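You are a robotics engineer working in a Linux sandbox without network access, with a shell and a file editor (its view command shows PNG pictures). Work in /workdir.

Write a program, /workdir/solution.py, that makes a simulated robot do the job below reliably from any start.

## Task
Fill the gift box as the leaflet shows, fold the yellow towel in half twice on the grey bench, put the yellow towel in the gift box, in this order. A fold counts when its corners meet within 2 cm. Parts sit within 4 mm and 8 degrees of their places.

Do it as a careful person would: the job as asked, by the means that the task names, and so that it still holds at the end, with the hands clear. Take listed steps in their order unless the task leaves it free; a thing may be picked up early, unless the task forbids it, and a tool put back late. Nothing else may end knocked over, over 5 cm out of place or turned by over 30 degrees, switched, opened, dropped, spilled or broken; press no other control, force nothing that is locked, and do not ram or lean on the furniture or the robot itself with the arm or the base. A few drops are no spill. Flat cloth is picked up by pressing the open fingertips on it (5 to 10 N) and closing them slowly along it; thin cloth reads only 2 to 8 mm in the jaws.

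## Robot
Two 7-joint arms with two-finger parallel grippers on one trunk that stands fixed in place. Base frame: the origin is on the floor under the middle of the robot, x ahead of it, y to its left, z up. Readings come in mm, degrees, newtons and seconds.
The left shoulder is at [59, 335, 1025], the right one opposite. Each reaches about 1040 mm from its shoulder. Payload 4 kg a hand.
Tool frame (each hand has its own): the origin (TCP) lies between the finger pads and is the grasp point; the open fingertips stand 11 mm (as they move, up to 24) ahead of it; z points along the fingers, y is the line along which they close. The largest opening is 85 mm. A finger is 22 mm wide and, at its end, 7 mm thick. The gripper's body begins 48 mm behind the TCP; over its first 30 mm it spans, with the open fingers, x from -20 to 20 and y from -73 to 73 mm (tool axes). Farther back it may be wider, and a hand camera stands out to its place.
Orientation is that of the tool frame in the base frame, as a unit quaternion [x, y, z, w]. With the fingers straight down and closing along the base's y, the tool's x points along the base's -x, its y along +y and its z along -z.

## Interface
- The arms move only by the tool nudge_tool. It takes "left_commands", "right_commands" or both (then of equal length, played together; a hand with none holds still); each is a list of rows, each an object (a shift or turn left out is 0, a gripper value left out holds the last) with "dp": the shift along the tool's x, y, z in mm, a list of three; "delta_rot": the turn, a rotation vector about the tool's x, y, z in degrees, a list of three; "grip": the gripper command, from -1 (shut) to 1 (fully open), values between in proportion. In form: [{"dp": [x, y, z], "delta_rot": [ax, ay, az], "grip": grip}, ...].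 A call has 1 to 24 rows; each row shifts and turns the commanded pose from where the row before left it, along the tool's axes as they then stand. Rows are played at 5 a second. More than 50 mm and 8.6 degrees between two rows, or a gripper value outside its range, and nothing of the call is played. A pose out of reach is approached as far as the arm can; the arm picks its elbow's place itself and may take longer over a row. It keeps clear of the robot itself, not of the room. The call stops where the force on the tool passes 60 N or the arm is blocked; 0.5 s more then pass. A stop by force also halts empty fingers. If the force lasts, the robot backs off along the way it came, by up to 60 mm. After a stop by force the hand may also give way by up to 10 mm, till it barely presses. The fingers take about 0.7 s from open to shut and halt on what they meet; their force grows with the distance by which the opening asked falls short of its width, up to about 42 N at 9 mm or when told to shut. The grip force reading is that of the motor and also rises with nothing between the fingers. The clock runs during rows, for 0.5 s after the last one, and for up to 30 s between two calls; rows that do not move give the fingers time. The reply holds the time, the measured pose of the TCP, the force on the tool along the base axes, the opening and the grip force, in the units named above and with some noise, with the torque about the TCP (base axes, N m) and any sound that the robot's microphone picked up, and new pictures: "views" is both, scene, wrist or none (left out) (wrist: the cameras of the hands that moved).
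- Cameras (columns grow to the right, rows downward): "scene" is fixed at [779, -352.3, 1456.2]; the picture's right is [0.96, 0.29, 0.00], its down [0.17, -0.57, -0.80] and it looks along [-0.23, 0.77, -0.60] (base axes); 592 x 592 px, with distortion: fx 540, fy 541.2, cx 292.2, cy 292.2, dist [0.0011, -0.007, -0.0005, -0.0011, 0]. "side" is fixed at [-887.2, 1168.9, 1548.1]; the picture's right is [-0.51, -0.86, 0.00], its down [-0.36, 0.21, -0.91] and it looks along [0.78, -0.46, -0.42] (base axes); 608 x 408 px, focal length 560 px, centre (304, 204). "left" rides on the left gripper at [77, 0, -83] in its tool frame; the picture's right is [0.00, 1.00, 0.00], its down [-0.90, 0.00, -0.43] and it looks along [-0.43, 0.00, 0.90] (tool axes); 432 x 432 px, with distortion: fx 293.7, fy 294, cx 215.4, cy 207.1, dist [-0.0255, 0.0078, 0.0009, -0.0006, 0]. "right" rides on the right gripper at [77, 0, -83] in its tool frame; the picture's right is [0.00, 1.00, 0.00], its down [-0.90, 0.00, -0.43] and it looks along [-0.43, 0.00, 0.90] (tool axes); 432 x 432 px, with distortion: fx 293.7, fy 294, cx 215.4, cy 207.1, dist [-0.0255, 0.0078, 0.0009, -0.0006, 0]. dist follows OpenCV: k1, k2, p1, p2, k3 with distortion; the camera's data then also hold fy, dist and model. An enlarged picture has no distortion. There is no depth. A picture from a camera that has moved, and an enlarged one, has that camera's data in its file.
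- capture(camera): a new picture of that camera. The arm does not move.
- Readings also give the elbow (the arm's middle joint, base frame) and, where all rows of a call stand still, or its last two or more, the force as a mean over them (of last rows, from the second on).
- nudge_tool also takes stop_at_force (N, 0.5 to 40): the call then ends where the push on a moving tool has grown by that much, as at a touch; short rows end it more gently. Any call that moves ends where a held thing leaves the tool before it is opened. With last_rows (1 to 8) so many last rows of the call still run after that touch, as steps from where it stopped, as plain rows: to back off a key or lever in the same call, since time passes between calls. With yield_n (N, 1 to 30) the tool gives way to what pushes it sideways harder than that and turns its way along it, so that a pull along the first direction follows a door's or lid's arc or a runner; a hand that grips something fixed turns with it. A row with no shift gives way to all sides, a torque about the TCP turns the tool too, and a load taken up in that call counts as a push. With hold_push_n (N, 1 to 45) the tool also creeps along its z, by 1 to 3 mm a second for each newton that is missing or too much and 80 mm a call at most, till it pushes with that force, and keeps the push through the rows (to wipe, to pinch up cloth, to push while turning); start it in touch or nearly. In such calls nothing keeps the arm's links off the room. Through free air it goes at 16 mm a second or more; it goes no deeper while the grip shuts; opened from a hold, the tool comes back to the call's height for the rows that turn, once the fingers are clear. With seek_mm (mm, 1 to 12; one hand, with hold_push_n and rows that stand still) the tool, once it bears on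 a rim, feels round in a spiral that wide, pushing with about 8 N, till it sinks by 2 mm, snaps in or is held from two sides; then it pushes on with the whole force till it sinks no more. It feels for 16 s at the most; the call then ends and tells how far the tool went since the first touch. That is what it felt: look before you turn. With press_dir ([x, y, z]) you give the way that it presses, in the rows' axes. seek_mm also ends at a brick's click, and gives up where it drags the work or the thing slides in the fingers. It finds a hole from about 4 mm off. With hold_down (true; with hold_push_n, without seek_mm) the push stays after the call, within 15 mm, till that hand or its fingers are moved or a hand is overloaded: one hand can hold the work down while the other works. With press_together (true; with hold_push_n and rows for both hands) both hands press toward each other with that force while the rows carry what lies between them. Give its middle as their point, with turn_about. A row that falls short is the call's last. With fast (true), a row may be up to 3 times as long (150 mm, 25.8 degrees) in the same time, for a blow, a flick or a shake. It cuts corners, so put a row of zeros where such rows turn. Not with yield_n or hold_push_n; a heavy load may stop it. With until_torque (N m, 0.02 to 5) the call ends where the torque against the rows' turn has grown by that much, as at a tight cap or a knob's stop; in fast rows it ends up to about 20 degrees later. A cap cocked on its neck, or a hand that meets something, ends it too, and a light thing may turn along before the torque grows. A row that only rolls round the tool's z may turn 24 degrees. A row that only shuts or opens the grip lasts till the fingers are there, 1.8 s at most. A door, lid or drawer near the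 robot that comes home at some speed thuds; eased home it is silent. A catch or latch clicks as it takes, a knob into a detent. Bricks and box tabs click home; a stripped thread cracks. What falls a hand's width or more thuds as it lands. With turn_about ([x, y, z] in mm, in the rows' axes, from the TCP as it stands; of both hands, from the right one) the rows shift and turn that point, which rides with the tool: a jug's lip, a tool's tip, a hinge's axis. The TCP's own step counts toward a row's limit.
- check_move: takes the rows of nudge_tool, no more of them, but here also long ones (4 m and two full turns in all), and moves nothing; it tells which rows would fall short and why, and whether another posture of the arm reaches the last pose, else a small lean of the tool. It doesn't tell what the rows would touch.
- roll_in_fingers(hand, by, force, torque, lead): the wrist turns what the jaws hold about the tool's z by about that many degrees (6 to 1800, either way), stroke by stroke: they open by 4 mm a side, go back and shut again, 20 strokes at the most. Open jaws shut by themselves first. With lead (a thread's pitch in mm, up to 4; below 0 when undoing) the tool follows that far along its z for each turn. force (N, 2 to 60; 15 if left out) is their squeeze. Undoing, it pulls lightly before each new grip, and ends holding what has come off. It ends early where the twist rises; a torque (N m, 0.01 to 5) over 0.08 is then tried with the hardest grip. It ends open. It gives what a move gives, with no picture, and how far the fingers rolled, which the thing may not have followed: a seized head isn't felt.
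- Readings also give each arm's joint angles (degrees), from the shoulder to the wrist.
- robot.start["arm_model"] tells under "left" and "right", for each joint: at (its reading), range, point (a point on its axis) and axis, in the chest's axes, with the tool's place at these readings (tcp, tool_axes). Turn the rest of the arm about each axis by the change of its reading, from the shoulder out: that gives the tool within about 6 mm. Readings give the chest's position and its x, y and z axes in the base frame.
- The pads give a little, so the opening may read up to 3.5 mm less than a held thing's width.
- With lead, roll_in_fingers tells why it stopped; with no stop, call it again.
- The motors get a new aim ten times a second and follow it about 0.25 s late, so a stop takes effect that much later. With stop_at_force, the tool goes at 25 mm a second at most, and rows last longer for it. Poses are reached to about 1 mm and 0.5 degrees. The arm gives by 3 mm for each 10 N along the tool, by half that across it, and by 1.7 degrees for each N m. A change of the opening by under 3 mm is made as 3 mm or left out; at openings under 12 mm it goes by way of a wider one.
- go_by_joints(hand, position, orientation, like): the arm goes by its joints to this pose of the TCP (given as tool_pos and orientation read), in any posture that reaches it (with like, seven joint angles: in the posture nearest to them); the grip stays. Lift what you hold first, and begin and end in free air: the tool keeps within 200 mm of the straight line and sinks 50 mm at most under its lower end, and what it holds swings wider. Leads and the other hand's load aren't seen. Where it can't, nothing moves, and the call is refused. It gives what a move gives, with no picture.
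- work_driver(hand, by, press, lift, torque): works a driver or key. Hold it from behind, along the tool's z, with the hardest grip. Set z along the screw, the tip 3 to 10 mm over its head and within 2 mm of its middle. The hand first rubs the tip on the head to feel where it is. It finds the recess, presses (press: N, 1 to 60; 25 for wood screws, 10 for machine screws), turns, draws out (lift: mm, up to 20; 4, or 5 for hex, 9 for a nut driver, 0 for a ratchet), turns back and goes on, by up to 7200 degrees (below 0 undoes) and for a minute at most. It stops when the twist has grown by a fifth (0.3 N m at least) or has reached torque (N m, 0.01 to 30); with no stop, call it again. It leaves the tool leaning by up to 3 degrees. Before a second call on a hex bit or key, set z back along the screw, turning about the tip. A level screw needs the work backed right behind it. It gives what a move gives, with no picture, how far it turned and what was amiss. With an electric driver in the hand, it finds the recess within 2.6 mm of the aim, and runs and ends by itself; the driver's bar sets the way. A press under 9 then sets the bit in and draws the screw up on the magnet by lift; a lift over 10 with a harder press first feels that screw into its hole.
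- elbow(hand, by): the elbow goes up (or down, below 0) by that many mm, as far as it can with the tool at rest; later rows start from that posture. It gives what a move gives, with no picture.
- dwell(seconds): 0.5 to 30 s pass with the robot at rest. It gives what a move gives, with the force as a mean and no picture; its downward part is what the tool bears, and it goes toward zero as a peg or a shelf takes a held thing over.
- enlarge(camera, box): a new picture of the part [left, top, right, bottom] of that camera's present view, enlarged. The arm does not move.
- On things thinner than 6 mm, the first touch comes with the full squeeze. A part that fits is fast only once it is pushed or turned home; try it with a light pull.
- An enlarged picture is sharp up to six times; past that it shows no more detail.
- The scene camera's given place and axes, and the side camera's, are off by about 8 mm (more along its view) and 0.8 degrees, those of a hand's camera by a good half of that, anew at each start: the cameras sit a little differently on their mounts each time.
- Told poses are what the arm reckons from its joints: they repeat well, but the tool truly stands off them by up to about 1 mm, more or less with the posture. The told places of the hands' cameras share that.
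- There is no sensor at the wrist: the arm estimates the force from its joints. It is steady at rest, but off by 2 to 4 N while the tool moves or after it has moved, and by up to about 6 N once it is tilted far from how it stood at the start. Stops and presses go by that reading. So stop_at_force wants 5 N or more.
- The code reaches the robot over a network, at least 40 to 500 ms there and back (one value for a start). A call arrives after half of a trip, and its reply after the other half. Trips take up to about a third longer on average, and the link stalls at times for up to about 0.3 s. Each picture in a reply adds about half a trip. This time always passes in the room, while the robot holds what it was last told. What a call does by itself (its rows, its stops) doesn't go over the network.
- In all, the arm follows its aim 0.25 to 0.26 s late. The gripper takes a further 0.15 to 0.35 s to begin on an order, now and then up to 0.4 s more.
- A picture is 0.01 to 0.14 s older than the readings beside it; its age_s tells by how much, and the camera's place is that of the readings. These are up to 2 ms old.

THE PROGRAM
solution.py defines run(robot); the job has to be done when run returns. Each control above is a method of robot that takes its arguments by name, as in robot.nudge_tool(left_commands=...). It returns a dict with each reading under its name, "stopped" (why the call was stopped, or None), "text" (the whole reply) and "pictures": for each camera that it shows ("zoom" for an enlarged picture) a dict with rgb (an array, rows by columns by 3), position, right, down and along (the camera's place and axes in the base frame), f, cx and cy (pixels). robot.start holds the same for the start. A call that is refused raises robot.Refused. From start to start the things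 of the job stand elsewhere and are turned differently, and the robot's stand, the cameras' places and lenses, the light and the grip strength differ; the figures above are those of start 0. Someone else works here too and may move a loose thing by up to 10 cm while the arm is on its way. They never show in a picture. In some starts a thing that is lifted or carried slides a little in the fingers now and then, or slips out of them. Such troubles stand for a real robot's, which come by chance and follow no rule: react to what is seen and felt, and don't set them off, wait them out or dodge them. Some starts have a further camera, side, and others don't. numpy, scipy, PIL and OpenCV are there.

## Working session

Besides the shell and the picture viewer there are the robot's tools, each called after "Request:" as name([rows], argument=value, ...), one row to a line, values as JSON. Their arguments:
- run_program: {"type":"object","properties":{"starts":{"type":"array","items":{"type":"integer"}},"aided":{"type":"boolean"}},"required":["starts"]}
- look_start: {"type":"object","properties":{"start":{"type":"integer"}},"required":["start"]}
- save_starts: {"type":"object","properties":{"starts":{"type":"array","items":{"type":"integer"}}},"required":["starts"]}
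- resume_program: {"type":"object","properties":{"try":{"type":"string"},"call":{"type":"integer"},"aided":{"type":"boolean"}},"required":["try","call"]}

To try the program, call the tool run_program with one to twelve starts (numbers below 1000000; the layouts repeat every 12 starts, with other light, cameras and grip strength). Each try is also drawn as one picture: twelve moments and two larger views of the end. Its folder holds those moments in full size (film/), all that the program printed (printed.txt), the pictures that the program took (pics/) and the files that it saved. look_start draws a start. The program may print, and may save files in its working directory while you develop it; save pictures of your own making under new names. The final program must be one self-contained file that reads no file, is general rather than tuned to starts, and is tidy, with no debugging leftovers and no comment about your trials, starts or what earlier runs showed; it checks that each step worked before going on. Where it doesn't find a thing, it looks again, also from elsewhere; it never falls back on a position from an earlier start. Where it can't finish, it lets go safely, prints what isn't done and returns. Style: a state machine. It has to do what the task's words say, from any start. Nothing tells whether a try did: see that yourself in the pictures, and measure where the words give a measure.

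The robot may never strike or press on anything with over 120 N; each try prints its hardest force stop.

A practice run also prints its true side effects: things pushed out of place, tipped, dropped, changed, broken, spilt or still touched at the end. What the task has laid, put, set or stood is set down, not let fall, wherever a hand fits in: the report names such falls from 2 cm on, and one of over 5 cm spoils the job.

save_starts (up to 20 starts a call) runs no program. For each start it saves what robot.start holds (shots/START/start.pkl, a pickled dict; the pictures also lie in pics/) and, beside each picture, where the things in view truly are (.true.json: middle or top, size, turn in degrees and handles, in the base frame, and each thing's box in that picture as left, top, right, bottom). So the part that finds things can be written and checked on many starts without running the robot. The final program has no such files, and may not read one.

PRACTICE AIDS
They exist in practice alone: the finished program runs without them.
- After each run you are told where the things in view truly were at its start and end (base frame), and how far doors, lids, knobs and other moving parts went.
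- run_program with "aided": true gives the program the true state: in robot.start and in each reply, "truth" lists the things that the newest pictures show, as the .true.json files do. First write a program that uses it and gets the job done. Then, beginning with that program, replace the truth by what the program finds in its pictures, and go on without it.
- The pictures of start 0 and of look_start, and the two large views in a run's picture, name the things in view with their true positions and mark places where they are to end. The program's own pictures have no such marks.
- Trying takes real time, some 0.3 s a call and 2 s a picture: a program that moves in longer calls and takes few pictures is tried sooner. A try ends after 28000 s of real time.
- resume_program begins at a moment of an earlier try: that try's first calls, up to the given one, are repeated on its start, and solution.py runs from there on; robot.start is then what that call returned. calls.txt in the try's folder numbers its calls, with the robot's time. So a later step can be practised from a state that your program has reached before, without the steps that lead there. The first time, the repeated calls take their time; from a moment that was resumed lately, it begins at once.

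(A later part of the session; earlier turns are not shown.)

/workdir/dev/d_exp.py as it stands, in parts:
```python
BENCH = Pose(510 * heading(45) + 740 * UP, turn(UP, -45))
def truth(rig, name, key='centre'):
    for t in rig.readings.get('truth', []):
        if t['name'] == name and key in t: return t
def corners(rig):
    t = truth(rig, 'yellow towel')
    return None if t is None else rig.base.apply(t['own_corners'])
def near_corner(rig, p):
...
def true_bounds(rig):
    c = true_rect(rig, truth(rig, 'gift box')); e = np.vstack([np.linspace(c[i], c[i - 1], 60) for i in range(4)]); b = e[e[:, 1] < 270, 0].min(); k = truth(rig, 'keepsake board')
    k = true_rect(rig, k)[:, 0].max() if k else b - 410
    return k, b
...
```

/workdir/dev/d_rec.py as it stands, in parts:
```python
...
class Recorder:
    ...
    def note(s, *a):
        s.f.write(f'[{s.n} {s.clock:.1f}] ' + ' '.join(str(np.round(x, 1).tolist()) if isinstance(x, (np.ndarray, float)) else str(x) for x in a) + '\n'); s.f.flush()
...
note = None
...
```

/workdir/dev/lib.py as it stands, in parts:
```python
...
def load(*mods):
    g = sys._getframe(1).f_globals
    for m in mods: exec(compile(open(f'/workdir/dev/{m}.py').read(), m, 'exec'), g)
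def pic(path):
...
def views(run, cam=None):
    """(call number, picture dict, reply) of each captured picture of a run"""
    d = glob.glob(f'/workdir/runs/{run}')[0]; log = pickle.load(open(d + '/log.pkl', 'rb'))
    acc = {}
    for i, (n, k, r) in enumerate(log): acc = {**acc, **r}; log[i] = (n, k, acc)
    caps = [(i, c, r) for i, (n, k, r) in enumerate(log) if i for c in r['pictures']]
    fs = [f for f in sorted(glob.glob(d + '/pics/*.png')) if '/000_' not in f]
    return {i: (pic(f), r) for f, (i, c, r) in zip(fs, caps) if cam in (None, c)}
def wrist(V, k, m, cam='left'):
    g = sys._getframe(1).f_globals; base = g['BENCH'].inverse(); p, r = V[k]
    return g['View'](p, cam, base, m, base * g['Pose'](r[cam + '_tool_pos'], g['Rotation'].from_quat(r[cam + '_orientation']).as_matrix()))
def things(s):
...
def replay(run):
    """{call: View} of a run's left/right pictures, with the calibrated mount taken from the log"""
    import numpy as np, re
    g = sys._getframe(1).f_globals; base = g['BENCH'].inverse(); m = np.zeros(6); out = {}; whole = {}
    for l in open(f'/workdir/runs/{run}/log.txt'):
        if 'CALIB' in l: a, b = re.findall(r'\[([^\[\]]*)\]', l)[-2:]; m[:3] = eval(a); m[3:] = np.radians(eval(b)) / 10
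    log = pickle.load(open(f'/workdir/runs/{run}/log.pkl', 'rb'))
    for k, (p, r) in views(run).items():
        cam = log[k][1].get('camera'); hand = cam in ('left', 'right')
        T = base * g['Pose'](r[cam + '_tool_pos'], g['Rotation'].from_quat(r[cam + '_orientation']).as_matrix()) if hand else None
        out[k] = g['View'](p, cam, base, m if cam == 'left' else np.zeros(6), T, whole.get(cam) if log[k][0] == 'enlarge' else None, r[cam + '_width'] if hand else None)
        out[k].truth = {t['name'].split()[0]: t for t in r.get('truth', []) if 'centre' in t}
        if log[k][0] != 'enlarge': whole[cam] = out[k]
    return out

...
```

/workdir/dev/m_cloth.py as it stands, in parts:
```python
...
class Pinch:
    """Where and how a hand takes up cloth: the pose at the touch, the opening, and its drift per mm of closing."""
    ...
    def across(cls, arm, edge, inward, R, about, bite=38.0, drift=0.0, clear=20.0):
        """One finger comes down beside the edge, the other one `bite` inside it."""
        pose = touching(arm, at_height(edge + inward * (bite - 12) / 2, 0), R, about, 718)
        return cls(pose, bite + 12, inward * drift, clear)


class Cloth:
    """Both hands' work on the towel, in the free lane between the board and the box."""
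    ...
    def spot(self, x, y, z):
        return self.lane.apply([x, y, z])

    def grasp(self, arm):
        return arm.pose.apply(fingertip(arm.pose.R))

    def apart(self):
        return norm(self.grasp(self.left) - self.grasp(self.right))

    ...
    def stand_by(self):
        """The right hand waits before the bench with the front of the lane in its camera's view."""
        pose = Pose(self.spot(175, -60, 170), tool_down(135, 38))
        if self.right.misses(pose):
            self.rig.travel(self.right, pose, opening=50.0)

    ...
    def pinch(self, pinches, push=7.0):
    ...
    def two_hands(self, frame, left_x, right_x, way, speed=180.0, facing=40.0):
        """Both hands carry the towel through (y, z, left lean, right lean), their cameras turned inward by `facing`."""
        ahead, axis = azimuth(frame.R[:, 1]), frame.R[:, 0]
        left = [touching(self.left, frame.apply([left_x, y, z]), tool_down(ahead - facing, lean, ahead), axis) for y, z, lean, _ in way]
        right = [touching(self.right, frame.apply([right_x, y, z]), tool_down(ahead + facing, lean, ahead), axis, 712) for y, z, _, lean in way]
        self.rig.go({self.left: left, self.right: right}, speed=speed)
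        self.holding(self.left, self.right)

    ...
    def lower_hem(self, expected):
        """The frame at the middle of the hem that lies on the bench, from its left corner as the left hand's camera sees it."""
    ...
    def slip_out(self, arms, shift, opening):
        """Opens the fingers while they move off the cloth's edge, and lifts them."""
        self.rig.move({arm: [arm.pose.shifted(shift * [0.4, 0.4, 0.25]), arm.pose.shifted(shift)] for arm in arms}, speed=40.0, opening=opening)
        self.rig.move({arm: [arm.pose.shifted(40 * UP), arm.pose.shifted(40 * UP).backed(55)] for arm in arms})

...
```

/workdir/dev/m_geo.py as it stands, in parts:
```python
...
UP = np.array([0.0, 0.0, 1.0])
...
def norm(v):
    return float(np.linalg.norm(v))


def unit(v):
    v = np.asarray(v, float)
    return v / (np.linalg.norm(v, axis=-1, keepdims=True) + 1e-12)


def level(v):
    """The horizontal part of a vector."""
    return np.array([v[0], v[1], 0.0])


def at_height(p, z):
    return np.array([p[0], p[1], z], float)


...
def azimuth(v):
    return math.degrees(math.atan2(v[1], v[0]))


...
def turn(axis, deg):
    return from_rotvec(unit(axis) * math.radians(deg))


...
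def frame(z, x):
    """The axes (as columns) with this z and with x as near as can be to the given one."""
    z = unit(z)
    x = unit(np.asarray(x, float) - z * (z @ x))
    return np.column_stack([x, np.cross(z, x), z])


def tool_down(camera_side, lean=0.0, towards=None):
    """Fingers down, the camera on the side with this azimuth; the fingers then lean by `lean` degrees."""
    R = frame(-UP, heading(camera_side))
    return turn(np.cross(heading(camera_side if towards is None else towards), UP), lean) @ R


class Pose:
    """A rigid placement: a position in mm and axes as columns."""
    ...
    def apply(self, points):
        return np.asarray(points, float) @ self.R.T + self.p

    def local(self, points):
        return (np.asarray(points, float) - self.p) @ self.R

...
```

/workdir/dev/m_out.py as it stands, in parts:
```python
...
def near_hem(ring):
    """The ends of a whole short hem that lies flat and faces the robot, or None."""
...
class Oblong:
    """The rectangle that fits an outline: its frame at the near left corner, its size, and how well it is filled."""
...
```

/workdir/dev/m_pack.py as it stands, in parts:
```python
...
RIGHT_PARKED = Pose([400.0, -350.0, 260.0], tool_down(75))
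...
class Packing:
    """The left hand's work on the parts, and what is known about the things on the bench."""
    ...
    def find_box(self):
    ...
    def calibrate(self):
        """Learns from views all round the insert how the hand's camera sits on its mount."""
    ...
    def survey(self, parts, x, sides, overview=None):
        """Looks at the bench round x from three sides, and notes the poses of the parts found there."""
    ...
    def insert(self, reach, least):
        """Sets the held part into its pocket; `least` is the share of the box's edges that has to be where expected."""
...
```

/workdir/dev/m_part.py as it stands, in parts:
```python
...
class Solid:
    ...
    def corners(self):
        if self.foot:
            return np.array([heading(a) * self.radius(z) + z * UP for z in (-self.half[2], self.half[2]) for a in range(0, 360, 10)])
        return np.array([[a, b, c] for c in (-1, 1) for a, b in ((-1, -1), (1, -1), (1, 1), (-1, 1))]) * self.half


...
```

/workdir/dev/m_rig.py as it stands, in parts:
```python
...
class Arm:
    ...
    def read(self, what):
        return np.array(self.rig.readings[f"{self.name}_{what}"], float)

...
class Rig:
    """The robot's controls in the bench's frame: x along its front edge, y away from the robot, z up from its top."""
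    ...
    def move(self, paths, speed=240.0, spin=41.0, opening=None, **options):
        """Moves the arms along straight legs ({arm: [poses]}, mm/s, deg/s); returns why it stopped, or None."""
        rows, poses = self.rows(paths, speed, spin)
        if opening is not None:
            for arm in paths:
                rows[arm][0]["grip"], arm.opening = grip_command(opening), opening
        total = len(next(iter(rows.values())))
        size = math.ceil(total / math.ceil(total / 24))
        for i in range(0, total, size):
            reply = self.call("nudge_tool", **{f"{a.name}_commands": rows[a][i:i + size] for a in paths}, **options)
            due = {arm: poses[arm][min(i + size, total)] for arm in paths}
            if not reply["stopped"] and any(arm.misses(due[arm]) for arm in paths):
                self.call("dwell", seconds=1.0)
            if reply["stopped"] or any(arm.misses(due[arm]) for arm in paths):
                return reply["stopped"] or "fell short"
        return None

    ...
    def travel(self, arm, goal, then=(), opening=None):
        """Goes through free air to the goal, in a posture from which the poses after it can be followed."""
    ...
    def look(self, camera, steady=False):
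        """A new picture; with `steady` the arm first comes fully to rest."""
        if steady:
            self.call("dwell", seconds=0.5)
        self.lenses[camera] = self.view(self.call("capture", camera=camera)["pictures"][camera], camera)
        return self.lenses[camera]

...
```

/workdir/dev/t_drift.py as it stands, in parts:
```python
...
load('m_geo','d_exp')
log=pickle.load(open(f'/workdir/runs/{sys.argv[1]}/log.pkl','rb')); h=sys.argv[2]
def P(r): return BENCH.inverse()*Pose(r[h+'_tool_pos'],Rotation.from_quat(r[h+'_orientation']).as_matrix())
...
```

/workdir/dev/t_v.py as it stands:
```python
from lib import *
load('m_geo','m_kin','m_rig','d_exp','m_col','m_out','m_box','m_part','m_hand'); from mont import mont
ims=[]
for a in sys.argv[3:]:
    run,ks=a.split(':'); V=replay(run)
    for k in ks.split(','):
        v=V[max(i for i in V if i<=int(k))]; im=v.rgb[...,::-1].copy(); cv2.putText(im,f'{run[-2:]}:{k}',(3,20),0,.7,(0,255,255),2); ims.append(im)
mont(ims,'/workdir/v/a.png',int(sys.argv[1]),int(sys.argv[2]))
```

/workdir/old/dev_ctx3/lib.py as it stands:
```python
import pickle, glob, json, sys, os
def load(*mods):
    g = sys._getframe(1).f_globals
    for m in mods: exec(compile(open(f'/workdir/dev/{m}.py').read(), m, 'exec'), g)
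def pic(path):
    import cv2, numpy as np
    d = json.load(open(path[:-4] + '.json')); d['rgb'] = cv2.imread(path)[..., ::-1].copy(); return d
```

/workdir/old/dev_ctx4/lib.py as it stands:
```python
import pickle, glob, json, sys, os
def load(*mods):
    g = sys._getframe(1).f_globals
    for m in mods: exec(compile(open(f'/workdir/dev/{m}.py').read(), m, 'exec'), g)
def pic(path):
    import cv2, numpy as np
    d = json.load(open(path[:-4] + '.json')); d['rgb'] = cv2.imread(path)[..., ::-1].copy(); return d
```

```bash
cd /workdir/dev && cat > cc <<'E'
#!/usr/bin/env python3
"""cc RUNDIR from to : calls with fingertips and true towel corners (bench frame)"""
import sys; sys.path.insert(0,'/workdir/dev')
from lib import *
load('m_geo','d_exp')
log=pickle.load(open(glob.glob(f'/workdir/runs/{sys.argv[1]}')[0]+'/log.pkl','rb'))
I=lambda x: str(np.round(x).astype(int).tolist()).replace(' ','')
for i,(n,k,r) in enumerate(log):
    if not int(sys.argv[2])<=i<=int(sys.argv[3]): continue
    o=f"{i} {r.get('clock',0):.0f} {n[:3]} "
    for h in('left','right'):
        if h+'_commands' in k or k.get('hand')==h:
            R=BENCH.R.T@Rotation.from_quat(r[h+'_orientation']).as_matrix(); p=BENCH.local(r[h+'_tool_pos'])+R@[np.clip(-63*R[2,0],-11,11),0,24]
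            o+=f"{h[0].upper()}{I(p)} w{r[h+'_width']:.1f} "
    b=[t for t in r.get('truth',[]) if t['name']=='yellow towel' and 'own_corners' in t]
    print(o,(r.get('stopped') or '')[:7],I(BENCH.local(b[0]['own_corners'])) if b else '')
E
chmod +x cc; ./cc 028_start1 63 99; ./cc 028_start11 49 84; python3 - <<'E'
import pickle
log=pickle.load(open('/workdir/runs/028_start1/log.pkl','rb'))
print([t for t in log[87][2]['truth'] if 'towel' in t['name']])
E
```

```text
63 151 nud L[-46,39,-1] w50.4  stopped [[209,92,9],[221,32,3],[-56,25,3],[-58,115,8]]
64 153 nud R[203,44,0] w50.1  stopped [[209,92,9],[221,32,3],[-56,25,3],[-58,115,8]]
65 159 nud L[-45,41,3] w6.4 R[202,49,3] w4.4   [[210,78,12],[217,48,7],[-53,39,8],[-57,95,8]]
66 162 nud L[-46,-59,398] w6.0 R[201,-60,392] w4.4   [[207,-78,12],[216,-63,396],[-54,-61,402],[-61,-101,26]]
67 167 nud L[-46,151,230] w4.4 R[199,150,230] w4.4   [[212,-7,-89],[215,146,232],[-54,149,234],[-58,-8,-81]]
68 170 nud L[-46,125,105] w4.4 R[199,124,104] w4.4   [[203,27,3],[214,120,108],[-54,125,110],[-70,46,3]]
69 0 cap   [[203,27,3],[214,120,108],[-54,125,110],[-70,46,3]]
70 173 nud L[-52,86,24] w4.4 R[194,66,24] w4.4   [[203,27,3],[209,61,29],[-61,87,29],[-71,46,3]]
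71 175 nud L[-54,66,36] w50.4 R[193,46,36] w50.1   [[203,27,3],[210,24,7],[-59,31,3],[-72,46,3]]
72 177 nud L[-53,67,131] w50.4 R[190,27,127] w50.1   [[203,27,3],[210,24,7],[-59,31,3],[-72,46,3]]
73 179 nud R[248,-55,145] w50.1   [[203,27,3],[210,24,7],[-59,31,3],[-72,46,3]]
74 182 nud L[76,108,274] w85.2   [[203,27,3],[210,24,7],[-59,31,3],[-72,46,3]]
75 0 cap   [[203,27,3],[210,24,7],[-59,31,3],[-72,46,3]]
76 186 nud L[201,214,75] w50.4   [[203,27,3],[210,24,7],[-59,31,3],[-72,46,3]]
77 188 nud R[197,43,75] w50.1   [[203,27,3],[210,24,7],[-59,31,3],[-72,46,3]]
78 190 nud L[202,213,20] w50.4 R[195,44,19] w50.1   [[203,27,3],[210,24,7],[-59,31,3],[-72,46,3]]
79 192 nud L[202,214,1] w50.4  stopped [[203,27,3],[210,24,7],[-59,31,3],[-72,46,3]]
80 194 nud R[195,45,0] w50.1  stopped [[202,27,3],[209,24,7],[-59,31,3],[-72,46,3]]
81 197 nud L[182,215,7] w7.5 R[175,48,3] w7.2   [[182,34,3],[185,34,19],[-57,32,3],[-69,47,3]]
82 201 nud L[-17,219,37] w7.2 R[-22,49,34] w6.8   [[-15,35,30],[-8,33,45],[-58,32,3],[-71,47,3]]
83 203 nud L[-62,221,42] w54.9 R[-66,50,38] w55.6   [[-59,34,26],[-89,34,6],[-58,30,3],[-71,46,3]]
84 205 nud L[-62,221,138] w54.9 R[-54,23,125] w55.6   [[-59,34,26],[-89,34,6],[-58,30,3],[-71,46,3]]
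85 207 nud R[248,-56,143] w50.4   [[-59,34,26],[-89,34,6],[-58,30,3],[-71,46,3]]
86 209 nud L[76,106,273] w85.2   [[-59,34,26],[-89,34,6],[-58,30,3],[-71,46,3]]
87 0 cap   [[-59,34,26],[-89,34,6],[-58,30,3],[-71,46,3]]
88 212 nud R[260,-236,255] w50.4   [[-59,34,26],[-89,34,6],[-58,30,3],[-71,46,3]]
89 215 nud L[-25,53,87] w60.5   [[-59,34,26],[-89,34,6],[-58,30,3],[-71,46,3]]
90 217 nud L[-24,54,32] w60.5   [[-59,34,26],[-89,34,6],[-58,30,3],[-71,46,3]]
91 219 nud L[-26,55,4] w60.5  stopped [[-59,34,25],[-89,34,6],[-58,30,3],[-71,46,3]]
92 222 nud L[-24,80,10] w12.7   [[-56,75,56],[-76,46,26],[-51,66,10],[-64,66,21]]
93 226 nud L[-20,200,268] w11.2   [[-52,210,312],[-77,175,282],[-47,187,271],[-63,194,281]]
94 230 nud L[463,265,293] w11.2   [[425,260,326],[419,239,279],[449,253,284],[429,256,289]]
95 232 nud L[463,278,190] w11.2   [[426,274,225],[418,252,180],[448,265,183],[429,269,189]]
96 0 enl   [[426,274,225],[419,251,180],[448,265,183],[429,269,189]]
97 236 nud L[461,120,37] w10.8   [[431,123,82],[414,88,46],[441,104,38],[421,111,46]]
98 238 nud L[460,101,51] w58.0   [[424,71,26],[397,78,7],[427,67,7],[411,92,7]]
99 239 nud L[457,95,145] w57.6   [[424,71,26],[397,78,7],[427,67,7],[411,92,7]]
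49 109 nud R[119,24,-1] w50.7  stopped [[139,15,3],[144,139,9],[-117,164,12],[-139,31,3]]
50 114 nud L[-130,37,3] w4.1 R[118,28,2] w4.4   [[137,26,5],[144,124,8],[-116,145,11],[-137,36,4]]
51 118 nud L[-110,-59,398] w4.1 R[138,-59,394] w4.1   [[157,-60,395],[156,-69,4],[-119,-86,7],[-117,-60,399]]
52 121 nud L[-111,152,232] w3.7 R[138,151,229] w4.1   [[157,149,229],[159,-14,-102],[-117,-19,-99],[-117,150,232]]
53 125 nud L[-110,127,106] w3.7 R[139,124,103] w4.1   [[158,123,102],[171,-7,3],[-106,-18,0],[-117,126,107]]
54 0 cap   [[158,122,101],[171,-7,3],[-106,-18,0],[-117,126,107]]
55 128 nud L[-104,23,25] w3.7 R[143,22,25] w4.1   [[162,20,24],[172,-9,3],[-103,-24,0],[-111,21,25]]
56 130 nud L[-105,3,36] w50.0 R[143,1,37] w50.0   [[162,-4,9],[173,-9,3],[-102,-26,-1],[-113,1,9]]
57 131 nud L[-104,4,132] w50.0 R[143,-18,128] w50.0   [[162,-4,9],[173,-9,3],[-102,-26,-1],[-113,1,9]]
58 133 nud R[185,-54,145] w50.0   [[162,-4,9],[173,-9,3],[-102,-26,-1],[-113,1,9]]
59 136 nud L[14,106,275] w85.1   [[162,-4,9],[173,-9,3],[-102,-26,-1],[-113,1,9]]
60 0 cap   [[162,-4,9],[173,-9,3],[-102,-26,-1],[-113,1,9]]
61 139 nud L[137,175,74] w50.0   [[162,-4,9],[173,-9,3],[-102,-26,-1],[-113,1,9]]
62 141 nud R[147,-2,75] w50.0   [[162,-4,9],[173,-9,3],[-102,-26,-1],[-113,1,9]]
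63 142 nud L[137,175,20] w50.0 R[146,0,20] w50.0   [[162,-4,9],[173,-9,3],[-103,-26,-1],[-113,1,9]]
64 144 nud L[137,175,1] w50.3  stopped [[162,-4,9],[173,-9,3],[-103,-26,-1],[-113,1,10]]
65 146 nud R[146,1,3] w50.0  stopped [[163,-4,8],[174,-8,2],[-103,-26,-2],[-113,1,11]]
66 150 nud L[117,173,6] w8.1 R[121,3,4] w7.8   [[127,-3,17],[133,-4,2],[-102,-24,-2],[-112,3,13]]
67 153 nud L[-76,161,39] w8.1 R[-61,-14,33] w6.7   [[-55,-22,44],[-52,-19,27],[-114,-23,-1],[-124,5,14]]
68 155 nud L[-121,160,44] w54.8 R[-106,-18,39] w55.5   [[-144,-8,5],[-132,-21,16],[-119,-22,1],[-127,8,5]]
69 157 nud L[-121,160,139] w54.8 R[-91,-43,125] w55.5   [[-144,-8,5],[-132,-21,16],[-119,-22,1],[-127,8,5]]
70 160 nud R[183,-56,144] w50.3   [[-144,-8,5],[-132,-21,16],[-119,-22,1],[-127,8,5]]
71 162 nud L[13,107,274] w84.7   [[-144,-8,5],[-132,-21,16],[-119,-22,1],[-127,8,5]]
72 0 cap   [[-144,-8,5],[-132,-21,16],[-119,-22,1],[-127,8,5]]
73 165 nud R[263,-237,254] w50.3   [[-144,-8,5],[-132,-21,16],[-119,-22,1],[-127,8,5]]
74 169 nud L[-85,-12,88] w59.9   [[-144,-8,5],[-132,-21,16],[-119,-22,1],[-127,8,5]]
75 170 nud L[-86,-13,31] w59.9   [[-144,-8,5],[-132,-21,16],[-119,-22,1],[-127,8,5]]
76 173 nud L[-87,-10,-1] w59.9  stopped [[-145,-9,8],[-131,-20,19],[-118,-23,1],[-128,7,4]]
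77 175 nud L[-85,15,8] w9.2   [[-140,-5,29],[-127,7,54],[-111,8,6],[-125,10,11]]
78 179 nud L[-86,135,265] w9.2   [[-145,137,295],[-125,144,311],[-111,127,264],[-126,132,272]]
79 182 nud L[461,275,291] w9.2   [[420,278,274],[420,278,304],[464,271,276],[448,278,272]]
80 184 nud L[464,286,190] w9.2   [[423,289,175],[425,290,206],[466,281,175],[450,289,173]]
81 0 enl   [[423,288,175],[425,288,206],[465,281,175],[450,288,173]]
82 188 nud L[413,135,37] w8.9   [[358,143,37],[371,147,65],[400,130,24],[383,139,23]]
83 190 nud L[407,118,50] w58.5   [[360,129,7],[365,111,21],[387,96,11],[383,129,7]]
84 191 nud L[405,113,146] w58.8   [[360,129,7],[365,111,21],[387,96,11],[383,129,7]]
[{'name': 'yellow towel', 'centre': [454.0, 457.0, 752.0], 'corners': [[426.0, 339.0, 750.0], [570.0, 477.0, 747.0], [491.0, 573.0, 746.0], [322.0, 448.0, 746.0]], 'top_z': 779.0, 'own_corners': [[343.0, 426.0, 766.0], [322.0, 448.0, 746.0], [341.0, 423.0, 743.0], [343.0, 444.0, 743.0]], 'lies_open': 0.28}]
```

```bash
cd /workdir/dev && python3 t_v.py 3 500 028_start1:69,75,87 028_start11:54,60,72 && echo ok
```

```text
ok
```

View /workdir/v/a.png

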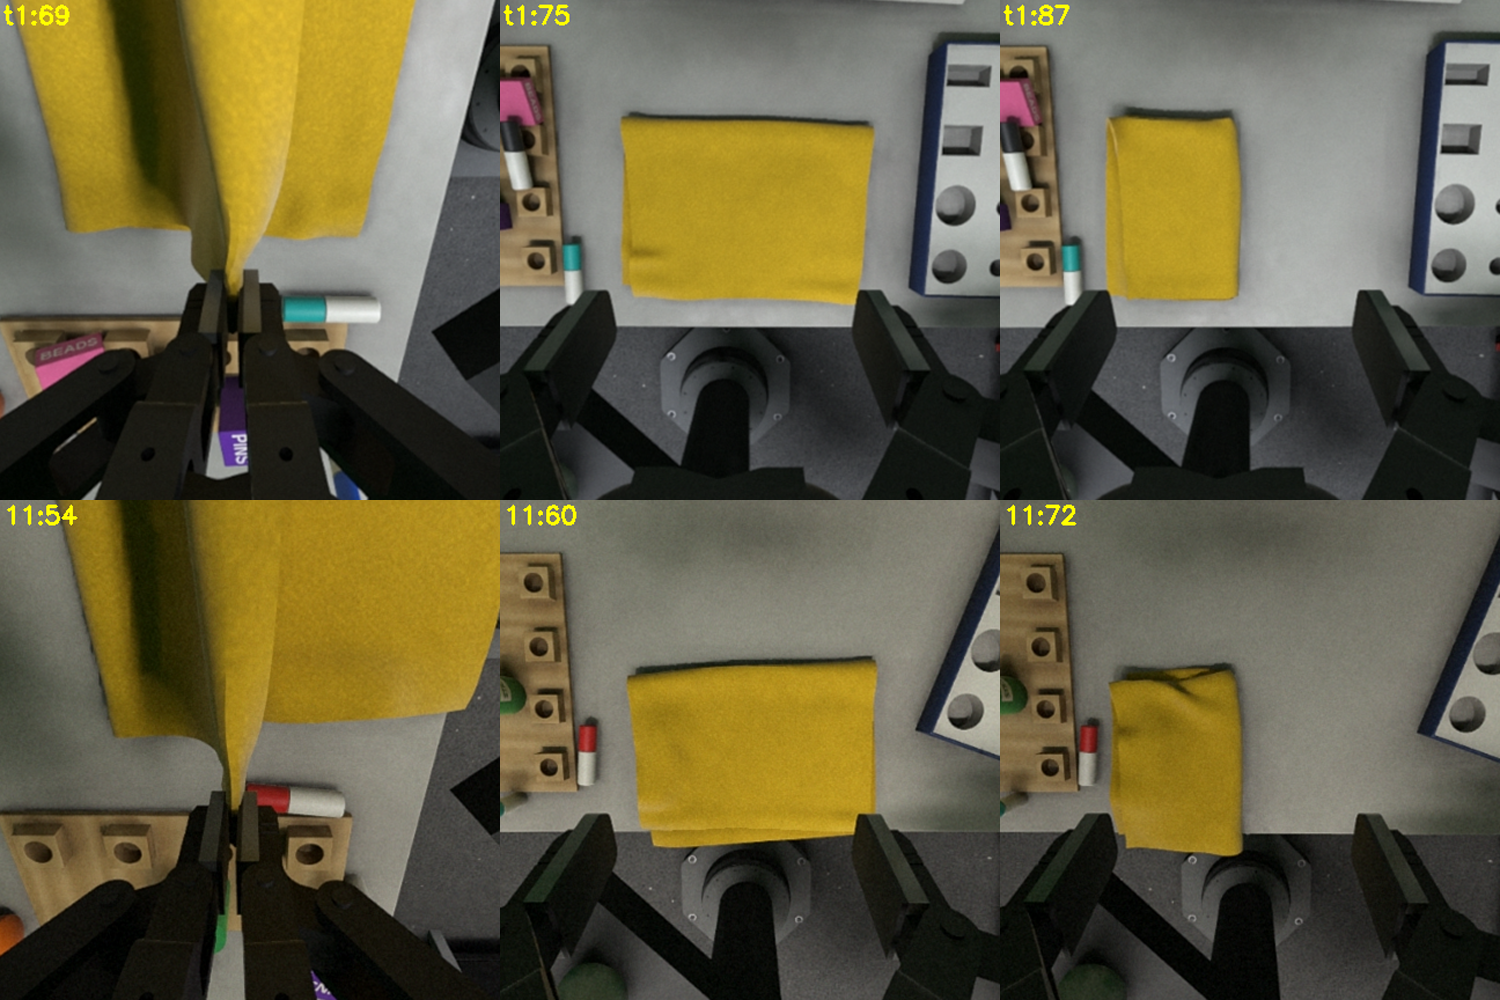

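```bash
cd /workdir && ls old old/dev_ctx3 runs | head -90 | tr '\n' ' '; echo; cat old/dev_ctx3/e13.py old/dev_ctx3/e14.py | cut -c1-260
```

```text
old: dev_ctx3 dev_ctx4  old/dev_ctx3: base0.py d_cl.py d_exp.py d_rec.py e1.py e10.py e11.py e12.py e13.py e14.py e15.py e2.py e3.py e4.py e5.py e6.py e7.py e8.py e9.py e_.py lg lib.py m_geo.py m_kin.py m_out.py m_rig.py mk mont.py pk t_cl.py t_kin.py t_lay.py t_m.py t_p.py t_p1.py t_sz.py  runs: 002_start0 003_start0 004_start0 004_start1 004_start10 004_start2 004_start3 004_start4 004_start5 004_start9 005_start0 005_start1 005_start10 005_start11 005_start3 005_start9 006_start0 006_start1 006_start10 006_start11 006_start3 006_start7 007_start0 007_start1 007_start10 007_start11 007_start3 007_start7 008_start0 008_start1 008_start10 008_start11 008_start3 008_start7 009_start0 009_start1 009_start10 009_start11 009_start3 009_start7 010_start0 010_start1 010_start10 010_start11 010_start3 010_start7 011_start0 
def survey(s, tag):
    rig, L, R = s.rig, s.L, s.R
    s.both([(L.aim.shifted(UP * 80), R.aim.shifted(UP * 80 * (R.aim.p[2] < 900))), (Pose(s.W(0, 590, 1040), aimed(90, 72)), s.standby)], opening=85)
    s.show(tag); ring = outline(rig.look('left'), TOP + 5); U = UV(ring)
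    quad = [ring[np.argmax(U[:, 0] * a + U[:, 1] * b)] for a, b in ((-1, -1), (1, -1), (1, 1), (-1, 1))]
    note('QUAD', UV(np.array(quad))[:, :2].round()); return quad
def fold1(s):
    rig, L, R = s.rig, s.L, s.R
    C = corners(rig); i = sorted(np.argsort(UV(C)[:, 1])[:2], key=lambda k: UV(C[k])[0]); a, b = C[i]
    j = [{0: 1, 1: 0, 2: 3, 3: 2}[k] for k in i]
    e = unit(level(b - a)); n = np.cross(UP, e)
    rig.move({L: [s.tab(L, at_height(a + n * 13, 850), baz(n), -1)], R: [s.tab(R, at_height(b + n * 13, 850), baz(n), 1, 80)]})
    if not s.across({L: (a + e * 14, n, -1, 88, 0), R: (b - e * 14, n, 1, 88, 0)}): raise Trouble('miss')
    h = norm(level(s.touch(R) - s.touch(L))) / 2
    def pair(v, z, pl=90, pr=80): return s.tab(L, s.W(-h - 20, v, TOP + z), 90, -1, pl), s.tab(R, s.W(h - 20, v, TOP + z), 90, 1, pr)
    s.both([pair(560, 50), pair(560, 200, 90, 60), pair(520, 400, 75, 55), pair(450, 400, 75, 65)], speed=200)
    s.show('HANG')
    s.both([pair(450, 270, 80, 75), pair(600, 235, 70, 55), pair(752, 225, 60, 30), pair(780, 150, 60, 25)], speed=150)
    s.show('DRAGGED')
    C = corners(rig); fa, fb = C[j]; e = unit(level(fb - fa)); n = np.cross(UP, e); mid = (fa + fb) / 2
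    def near(dv, z, pl, pr): return s.tab(L, at_height(mid - e * h + n * dv, TOP + z), baz(n), -1, pl), s.tab(R, at_height(mid + e * h + n * dv, TOP + z), baz(n), 1, pr)
    s.both([near(185, 160, 60, 35), near(150, 145, 60, 45)], speed=120); s.show('APEX'); rig.look('left')
    s.both([near(105, 105, 75, 55), near(65, 60, 85, 65)], speed=120); s.show('LATE'); rig.look('right')
    s.both([near(38, 24, 90, 70)], speed=100); s.show('PLACED')
    rig.move({a: [a.aim.shifted(-n * 8 + UP * 3), a.aim.shifted(-n * 20 + UP * 12)] for a in (L, R)}, opening=50, speed=40); s.show('OPEN')
def fold2(s, quad):
    rig, L, R = s.rig, s.L, s.R
    nl, nr, fr, fl = quad
    e = unit(level(nr - nl + fr - fl)); n = np.cross(UP, e); T = ((nr - nl) @ e) / 2
    pl = nr + unit(fr - nr) * 75
    rig.move({L: [s.tab(L, at_height(pl, 880), baz(-e), -1)]})
    if not s.across({L: (pl, -e, -1, 83, 0)}, follow=1.): raise Trouble('miss')
    def go(*way): rig.move({L: [s.tab(L, at_height(pl - e * d, TOP + z), baz(-e), -1, p) for d, z, p in way]}, speed=100)
    go((45, 25, 85), (80, 70, 90), (T, T - 38 - 3, 90)); s.show('APEX'); rig.look_at('scene', s.W(0, 650, 800), 200)
    go((T + 45, 75, 100), (2 * T - 45, 42, 110)); s.show('PLACED'); rig.look_at('scene', s.W(0, 650, 800), 200)
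    rig.move({L: [L.aim.shifted(-e * 10 + UP * 8), L.aim.shifted(-e * 25 + UP * 25)]}, opening=55, speed=40); s.show('OPEN')
def carry(s, quad):
    rig, L, R = s.rig, s.L, s.R
    nl, nr, fr, fl = quad
    n = unit(level(fl - nl)); e = np.cross(n, UP); pl = nl + n * 75
    rig.move({L: [s.tab(L, at_height(pl, 880), baz(e), 1, 78)]})
    if not s.across({L: (pl, e, 1, 78, 0)}, inner=48, outer=12, follow=1.): raise Trouble('miss')
    rig.move({L: [L.aim.shifted(UP * 60 + e * 20), L.aim.shifted(UP * 170 + e * 50)]}, speed=100); s.show('LIFTED'); rig.look_at('scene', s.W(0, 650, 830), 200)
    def go(*way): rig.move({L: [s.tab(L, at_height(pl + e * d, TOP + z), baz(e), 1, p) for d, z, p in way]}, speed=100)
    go((135, 110, 90), (100, 80, 90), (60, 45, 85), (45, 25, 80)); s.show('DOWN'); rig.look_at('scene', s.W(0, 650, 830), 200)
    rig.move({L: [L.aim.shifted(-e * 10 + UP * 8), L.aim.shifted(-e * 22 + UP * 20)]}, opening=60, speed=40); s.show('OPEN')
def run(robot):
    s = Cloth(Rig(robot)); fold1(s); fold2(s, survey(s, 'ONE')); q = survey(s, 'TWO'); s.rig.look_at('scene', s.W(0, 650, 760), 180)
    carry(s, q); survey(s, 'THREE'); s.rig.look_at('scene', s.W(0, 650, 760), 180)
def survey(s, tag):
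    rig, L, R = s.rig, s.L, s.R
    s.both([(L.aim.shifted(UP * 80), R.aim.shifted(UP * 80 * (R.aim.p[2] < 900))), (Pose(s.W(0, 590, 1040), aimed(90, 72)), s.standby)], opening=85)
    s.show(tag); rig.look('left'); rig.look_at('scene', s.W(0, 650, 760), 180)
QUAD = [B(-104, 527, 745), B(174, 529, 745), B(172, 737, 745), B(-106, 735, 745)]
def single(s, quad):
    rig, L, R = s.rig, s.L, s.R
    nl, nr, fr, fl = quad
    e = unit(level(nr - nl + fr - fl)); n = np.cross(UP, e); T = ((nr - nl) @ e) / 2
    pl = nr + unit(fr - nr) * 108
    rig.move({L: [s.tab(L, at_height(pl, 880), baz(-e), -1)]})
    if not s.across({L: (pl, -e, -1, 81, 0)}, inner=30, outer=10, follow=1.): raise Trouble('miss')
    def go(*way): rig.move({L: [s.tab(L, at_height(pl - e * d, TOP + z), baz(-e), -1, p) for d, z, p in way]}, speed=100)
    go((40, 25, 85), (75, 75, 100), (T, T - 30, 125)); s.show('APEX'); rig.look_at('scene', s.W(0, 650, 800), 200)
    go((T + 50, 85, 140), (2 * T - 45, 45, 145)); s.show('PLACED'); rig.look_at('scene', s.W(0, 650, 800), 200)
    rig.move({L: [L.aim.shifted(-e * 10 + UP * 10), L.aim.shifted(-e * 35 + UP * 30)]}, opening=40, speed=40); s.show('OPEN')
def double(s, quad, flipped):
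    rig, L, R = s.rig, s.L, s.R
    nl, nr, fr, fl = quad
    e = unit(level(nr - nl + fr - fl)); n = np.cross(UP, e); T = ((nr - nl) @ e) / 2
    pl, pr = fr - n * 24, nr + n * 14
    rig.move({L: [s.tab(L, at_height(pl, 880), baz(-e), -1)], R: [s.tab(R, at_height(pr, 860), baz(-e), -1, 83, 730, -25)]})
    if not s.across({L: (pl, -e, -1, 83, 0), R: (pr, -e, -1, 83, -20)}, follow=1.): raise Trouble('miss')
    def pair(d, z, p, lean, q=None): return s.tab(L, at_height(pl - e * d, TOP + z), baz(-e), -1, p), s.tab(R, at_height(pr - e * d, TOP + z), baz(-e), -1, q or p, 735, lean)
    if flipped:
        s.both([pair(45, 25, 85, -25), pair(80, 70, 90, -30), pair(T, T - 38, 90, -35, 85)], speed=100); s.show('APEX'); rig.look_at('scene', s.W(0, 650, 800), 200)
        s.both([pair(T + 45, 75, 90, -35, 80), pair(2 * T - 52, 42, 90, -35, 75)], speed=100); s.show('PLACED'); rig.look_at('scene', s.W(0, 650, 800), 200)
        rig.move({a: [a.aim.shifted(-e * 15 + UP * 3), a.aim.shifted(-e * 45 + UP * 5)] for a in (L, R)}, opening=55, speed=40); s.show('OPEN')
    else:
        s.both([pair(45, 25, 85, -25), pair(100, 140, 90, -35), pair(60, 275, 90, -40), pair(-10, 275, 90, -40)], speed=100); s.show('HANG'); rig.look_at('scene', s.W(60, 650, 860), 220)
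        s.both([pair(0, 245, 90, -40), pair(60, 200, 85, -40), pair(170, 125, 80, -35), pair(185, 95, 80, -35)], speed=100); s.show('DRAGGED'); rig.look_at('scene', s.W(0, 650, 800), 200)
        C = corners(rig); d0 = (nr - C[np.argsort(C[:, 2])[:2]].mean(0)) @ e
        s.both([pair(d0 + 120, 100, 85, -35), pair(d0 + 70, 65, 85, -30), pair(d0 + 38, 32, 85, -25)], speed=100); s.show('PLACED'); rig.look_at('scene', s.W(0, 650, 800), 200)
        rig.move({a: [a.aim.shifted(e * 8 + UP * 3), a.aim.shifted(e * 20 + UP * 12)] for a in (L, R)}, opening=50, speed=40); s.show('OPEN')
def run(robot):
    s = Cloth(Rig(robot)); VARIANT; survey(s, 'TWO')
```

```bash
cd /workdir/dev && cat > x_base.py <<'E'
MOUNTS = {}
def I(x): return str(np.round(x).astype(int).tolist()).replace(' ', '')
def S(s, tag, *arms):
    C = corners(s.rig); line = f"{tag} {s.rig.robot.clock:.0f} " + ' '.join(f'{a.name[0].upper()}{I(s.grasp(a))}w{a.width:.1f}' for a in arms) + ' ' + (I(C) if C is not None else '')
    note(line); print(line)
def gaps(s, tag):
    C = corners(s.rig); g = lambda i, j: f'{i}{j}:{I((C[j] - C[i])[:2])}'
    line = f"{tag} " + ' '.join(g(i, j) for i, j in ((0, 1), (3, 2)) + (((0, 3), (1, 2), (0, 2), (1, 3)) if tag != 'GAP1' else ()))
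    worst = max(norm((C[i] - C[j])[:2]) for i, j in (((0, 1), (3, 2)) if tag == 'GAP1' else ((0, 1), (3, 2), (0, 3), (1, 2), (0, 2), (1, 3))))
    note(line, f'worst {worst:.0f}'); print(line, f'worst {worst:.0f}')
def begin(robot):
    rig = Rig(robot, BENCH)
    if 'scene' not in rig.lenses: rig.look('scene')
    key = int(truth(rig, 'gift box')['yaw'])
    s = Cloth(rig, *true_bounds(rig))
    for arm in (rig.left, rig.right):
        if arm.width < 15: arm.opening = 0.0
    box = truth(rig, 'gift box'); s.bay = rig.base * Pose(at_height(box['centre'], 744), turn(UP, box['yaw'])) * Pose([49, 0, 0])
    if key in MOUNTS: rig.mounts['left'][:] = MOUNTS[key]
    else:
        p = Packing(rig); rig.travel(rig.right, RIGHT_PARKED); p.find_box(); p.calibrate(); print('MOUNT', key, rig.mounts['left'].round(4).tolist())
        s.stand_by(); s.survey()
    return s
E
cat > x1.py <<'E'
def fold1(s, a, b):
    along = unit(level(b - a)); inward = np.cross(UP, along); ahead = azimuth(inward); L, R = s.left, s.right
    s.pinch({L: Pinch.across(L, a + 14 * along, inward, tool_down(ahead - 90, 2, ahead), inward),
             R: Pinch.across(R, b - 14 * along, inward, tool_down(ahead + 90, 2, ahead), along)})
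    S(s, 'PINCH', L, R); half = s.apart() / 2
    s.two_hands(s.lane, -half, half, [(50, 50, 0, 10), (50, 200, 0, 30), (10, 400, 15, 35), (-60, 400, 15, 25)], 200.0, 90.0)
    s.two_hands(s.lane, -half, half, [(-60, 270, 10, 15), (90, 235, 10, 35), (255, 228, 5, 60)], 150.0, 90.0); S(s, 'DRAG', L, R)
    s.two_hands(s.lane, -half, half, [(272, 180, -15, 62)], 100.0, 90.0); S(s, 'DOWN', L, R)
    hem = Pose(s.spot(0, 35, 0))
    for way in WAYS:
        hem = s.lower_hem(hem); print('HEM', I(hem.apply([[-140, 0, 0], [140, 0, 0]])[:, :2]))
        top = hem * Pose([0, 210, 0], turn(UP, -SKEW)) * Pose([0, -210, 0])
        s.two_hands(top, -half, half, way, 110.0, 90.0); S(s, str(way[-1][:2]), L, R)
    s.slip_out([L, R], hem.R @ [0, -20, 12], 50.0); S(s, 'OPEN'); gaps(s, 'GAP1')
SKEW = 2.7
WAYS = [[(190, 160, -15, 55)], [(160, 135, -10, 45), (120, 100, 0, 35)], [(75, 55, 0, 25)], [(45, 32, 0, 20)], [(27, 22, 0, 15)]]
def run(robot):
    s = begin(robot); hem = near_hem(s.survey()); print('NEAR', I(np.array(hem))); S(s, 'START')
    fold1(s, *hem)
    s.stand_by(); o = Oblong(s.survey(z=9)); print('OBLONG', I(o.frame.p), round(azimuth(o.frame.R[:, 0]), 1), I(o.size), I(o.overall))
E
cat > mx <<'E'
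#!/bin/sh
/workdir/dev/mk m_col.py m_out.py m_box.py m_part.py m_hand.py m_plan.py m_pack.py m_cloth.py x_base.py "$@"
E
chmod +x mx; ./mx x1.py
```

```text
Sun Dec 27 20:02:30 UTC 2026
```

Request:
resume_program(try="028_start11", call=44, aided=true)

```text
start 11: the program ran to its end; ended at 165 s after 35 calls; force stops 0; side effects: rally towel is still touched; picture: runs/033_start11/film.png
truly, at the start (base frame, mm): gift box middle [779.0, 220.0, 758.0], turned -64.0 degrees; orange souvenir cup middle [392.0, 849.0, 760.0], turned -36.0 degrees; green sticker roll middle [289.0, 659.0, 772.0], turned 95.0 degrees; purple pin box middle [184.0, 628.0, 774.0], turned 23.0 degrees; pink bead box middle [306.0, 739.0, 779.0], turned 66.0 degrees; red face paint stick middle [282.0, 524.0, 775.0], turned 168.0 degrees; blue face paint stick middle [227.0, 738.0, 749.0], turned -135.0 degrees; black face paint stick middle [339.0, 587.0, 775.0], turned 5.0 degrees; teal face paint stick middle [198.0, 572.0, 775.0], turned -67.0 degrees; yellow towel middle [626.0, 504.0, 764.0], its own corners [[586.0, 402.0, 743.0], [643.0, 500.0, 743.0], [635.0, 616.0, 743.0], [537.0, 401.0, 743.0]], 26% lying open; grey bench top [912.0, 361.0, 740.0], turned -45.0 degrees; gift box top [801.0, 176.0, 744.0], turned -64.0 degrees; keepsake board middle [308.0, 668.0, 751.0], turned -45.0 degrees
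truly, at the end (base frame, mm): gift box middle [779.0, 220.0, 758.0], turned -64.0 degrees; orange souvenir cup middle [392.0, 849.0, 760.0], turned -36.0 degrees; green sticker roll middle [289.0, 659.0, 772.0], turned 95.0 degrees; purple pin box middle [184.0, 628.0, 774.0], turned 23.0 degrees; pink bead box middle [306.0, 739.0, 779.0], turned 66.0 degrees; red face paint stick middle [302.0, 548.0, 750.0], turned 129.0 degrees; blue face paint stick middle [227.0, 738.0, 749.0], turned -135.0 degrees; black face paint stick middle [342.0, 478.0, 750.0], turned -52.0 degrees; teal face paint stick middle [198.0, 572.0, 775.0], turned -67.0 degrees; yellow towel middle [520.0, 491.0, 792.0], its own corners [[660.0, 443.0, 921.0], [515.0, 274.0, 743.0], [311.0, 454.0, 763.0], [466.0, 638.0, 921.0]], 60% lying open; grey bench top [912.0, 361.0, 740.0], turned -45.0 degrees; gift box top [801.0, 176.0, 744.0], turned -64.0 degrees; keepsake board middle [308.0, 668.0, 751.0], turned -45.0 degrees; leaflet middle [815.0, 628.0, 873.0], turned -48.0 degrees
MOUNT -64 [6.3827, -5.7595, -2.2931, -0.0068, -0.0067, 0.0062]
NEAR [[-141,27,4],[137,12,4]]
START 135  [[139,15,3],[144,139,9],[-117,164,12],[-139,30,3]]
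PINCH 155 L[-126,40,3]w4.1 R[124,31,2]w5.9 [[139,29,5],[144,127,8],[-117,147,11],[-136,39,5]]
DRAG 163 L[-111,255,228]w4.1 R[139,254,226]w4.1 [[154,252,227],[170,45,3],[-102,26,22],[-122,254,229]]
DOWN 164 L[-111,272,181]w4.1 R[139,272,180]w4.1 [[153,270,181],[170,48,3],[-102,30,23],[-121,271,182]]
t was laid")
<run_path>.Trouble: the towel's lower hem is not where it was laid
```

```bash
ls /workdir/runs | tail -2
```

```text
032_start21
033_start11
```

```bash
cd /workdir/dev && python3 t_v.py 2 600 033_start11:35 && ./cc 033_start11 28 35
```

```text
28 142 nud L[-127,39,20] w50.0 R[123,26,20] w50.7   [[139,15,3],[144,139,9],[-117,164,12],[-139,30,3]]
29 144 nud L[-126,39,0] w50.0  stopped [[139,15,3],[144,139,9],[-117,164,13],[-139,32,3]]
30 146 nud R[124,26,-1] w50.7  stopped [[139,15,3],[144,139,9],[-117,164,13],[-138,31,3]]
31 155 nud L[-126,40,3] w4.1 R[124,31,2] w5.9   [[139,29,5],[144,127,8],[-117,147,11],[-136,39,5]]
32 159 nud L[-111,-61,398] w4.1 R[138,-57,392] w4.1   [[153,-58,394],[147,-73,1],[-124,-97,8],[-122,-62,398]]
33 163 nud L[-111,255,228] w4.1 R[139,254,226] w4.1   [[154,252,227],[170,45,3],[-102,26,22],[-122,254,229]]
34 164 nud L[-111,272,181] w4.1 R[139,272,180] w4.1   [[153,270,181],[170,48,3],[-102,30,23],[-121,271,182]]
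35 0 cap   [[153,270,181],[170,48,3],[-102,30,23],[-122,271,181]]
```

View /workdir/v/a.png

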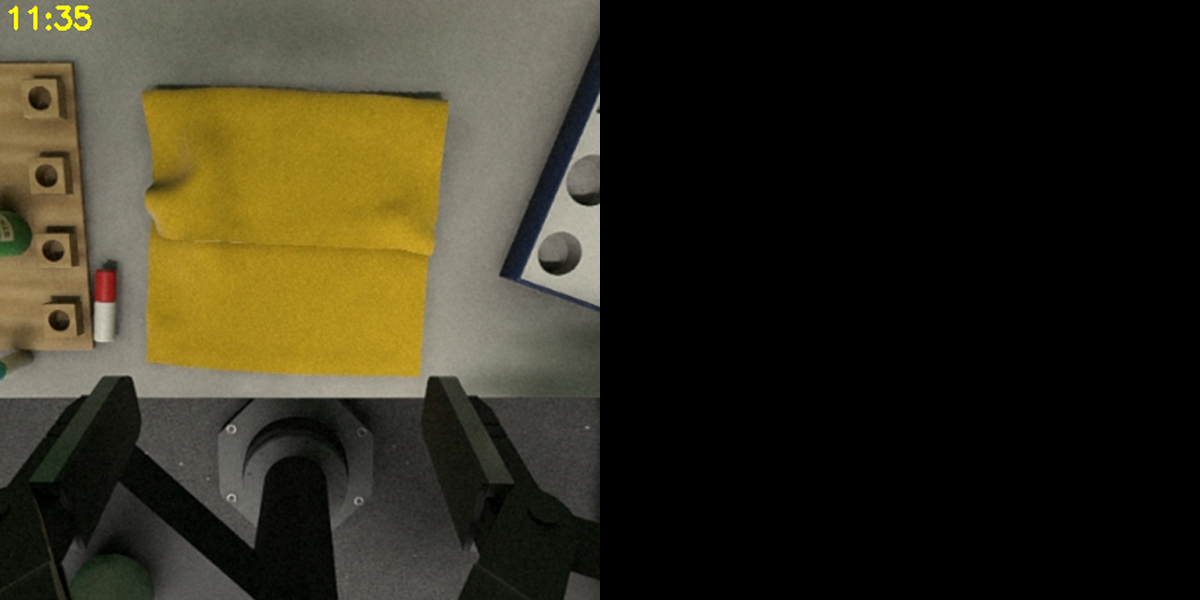

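```bash
cd /workdir && ls runs/033_start11/pics | tr '\n' ' '; head -3 runs/033_start11/calls.txt; tail -2 runs/033_start11/calls.txt
```

```text
060_left.json 060_left.png 061_scene.json 061_scene.png 066_left.json 066_left.png 069_left.json 069_left.png 073_left.json 073_left.png 076_left.json 076_left.png 080_left.json 080_left.png 084_left.json 084_left.png 088_left.json 088_left.png 090_left.json 090_left.png 103_left.json 103_left.png 1 3.1 s nudge_tool
2 7.2 s nudge_tool
3 7.4 s capture
78 164.2 s nudge_tool
79 164.4 s capture
```

```bash
cd /workdir/dev && python3 - <<'E'
s=open('lib.py').read()
s=s.replace("    fs = [f for f in sorted(glob.glob(d + '/pics/*.png')) if '/000_' not in f]\n","    fs = sorted(glob.glob(d + '/pics/*.png'), key=lambda f: int(os.path.basename(f).split('_')[0]))[-len(caps):]\n")
s=s.replace("    acc = {}\n    for i, (n, k, r) in enumerate(log): acc = {**acc, **r}; log[i] = (n, k, acc)\n    caps = [(i, c, r) for i, (n, k, r) in enumerate(log) if i for c in r['pictures']]","    acc = {}\n    for i, (n, k, r) in enumerate(log): acc = {**acc, **r}; log[i] = (n, k, acc)\n    caps = [(i, c, r) for i, (n, k, r) in enumerate(log) if i for c in r['pictures']]")
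s=s.replace("    log = pickle.load(open(f'/workdir/runs/{run}/log.pkl', 'rb'))\n    for k, (p, r)","    for l in open(f'/workdir/runs/{run}/log.txt'):\n        if 'MOUNTED' in l: m[:] = eval(l[l.index('MOUNTED') + 8:])\n    log = pickle.load(open(f'/workdir/runs/{run}/log.pkl', 'rb'))\n    for k, (p, r)")
open('lib.py','w').write(s)
s=open('x_base.py').read()
s=s.replace("MOUNTS = {}","MOUNTS = {-64: [6.3827, -5.7595, -2.2931, -0.0068, -0.0067, 0.0062]}").replace("rig.mounts['left'][:] = MOUNTS[key]","rig.mounts['left'][:] = MOUNTS[key]; note('MOUNTED', MOUNTS[key])")
open('x_base.py','w').write(s)
E
python3 t_v.py 1 700 033_start11:35 && echo ok
```

```text
ok
```

View /workdir/v/a.png

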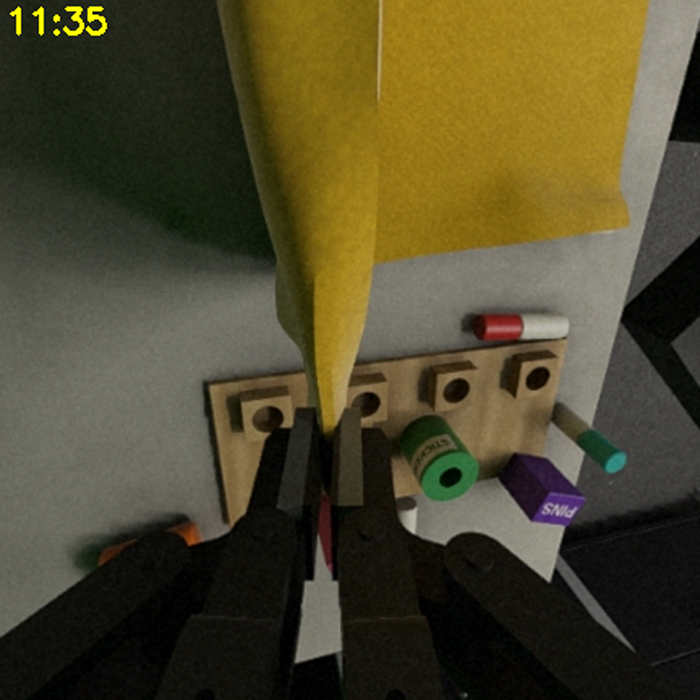

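```bash
cd /workdir/dev && python3 - <<'E'
from lib import *
load('m_geo','d_exp')
log=pickle.load(open('/workdir/runs/033_start11/log.pkl','rb')); last={}
for i,(n,k,r) in enumerate(log):
    for t in r.get('truth',[]):
        if 'stick' in t['name'] and 'centre' in t:
            p=BENCH.local(t['centre']).round().tolist()
            if last.get(t['name'])!=p: print(i,n,t['name'][:5],p); last[t['name']]=p
E
```

```text
0 start green [-262.0, 160.0, 32.0]
0 start red f [-174.0, 91.0, 10.0]
0 start blue  [-361.0, 172.0, 9.0]
0 start black [-72.0, 186.0, 10.0]
0 start teal  [-264.0, 34.0, 35.0]
29 nudge_tool black [-71.0, 187.0, 10.0]
31 nudge_tool black [-74.0, 179.0, 10.0]
32 nudge_tool black [-86.0, 68.0, 10.0]
33 nudge_tool black [-95.0, 70.0, 10.0]
34 nudge_tool black [-96.0, 70.0, 10.0]
```

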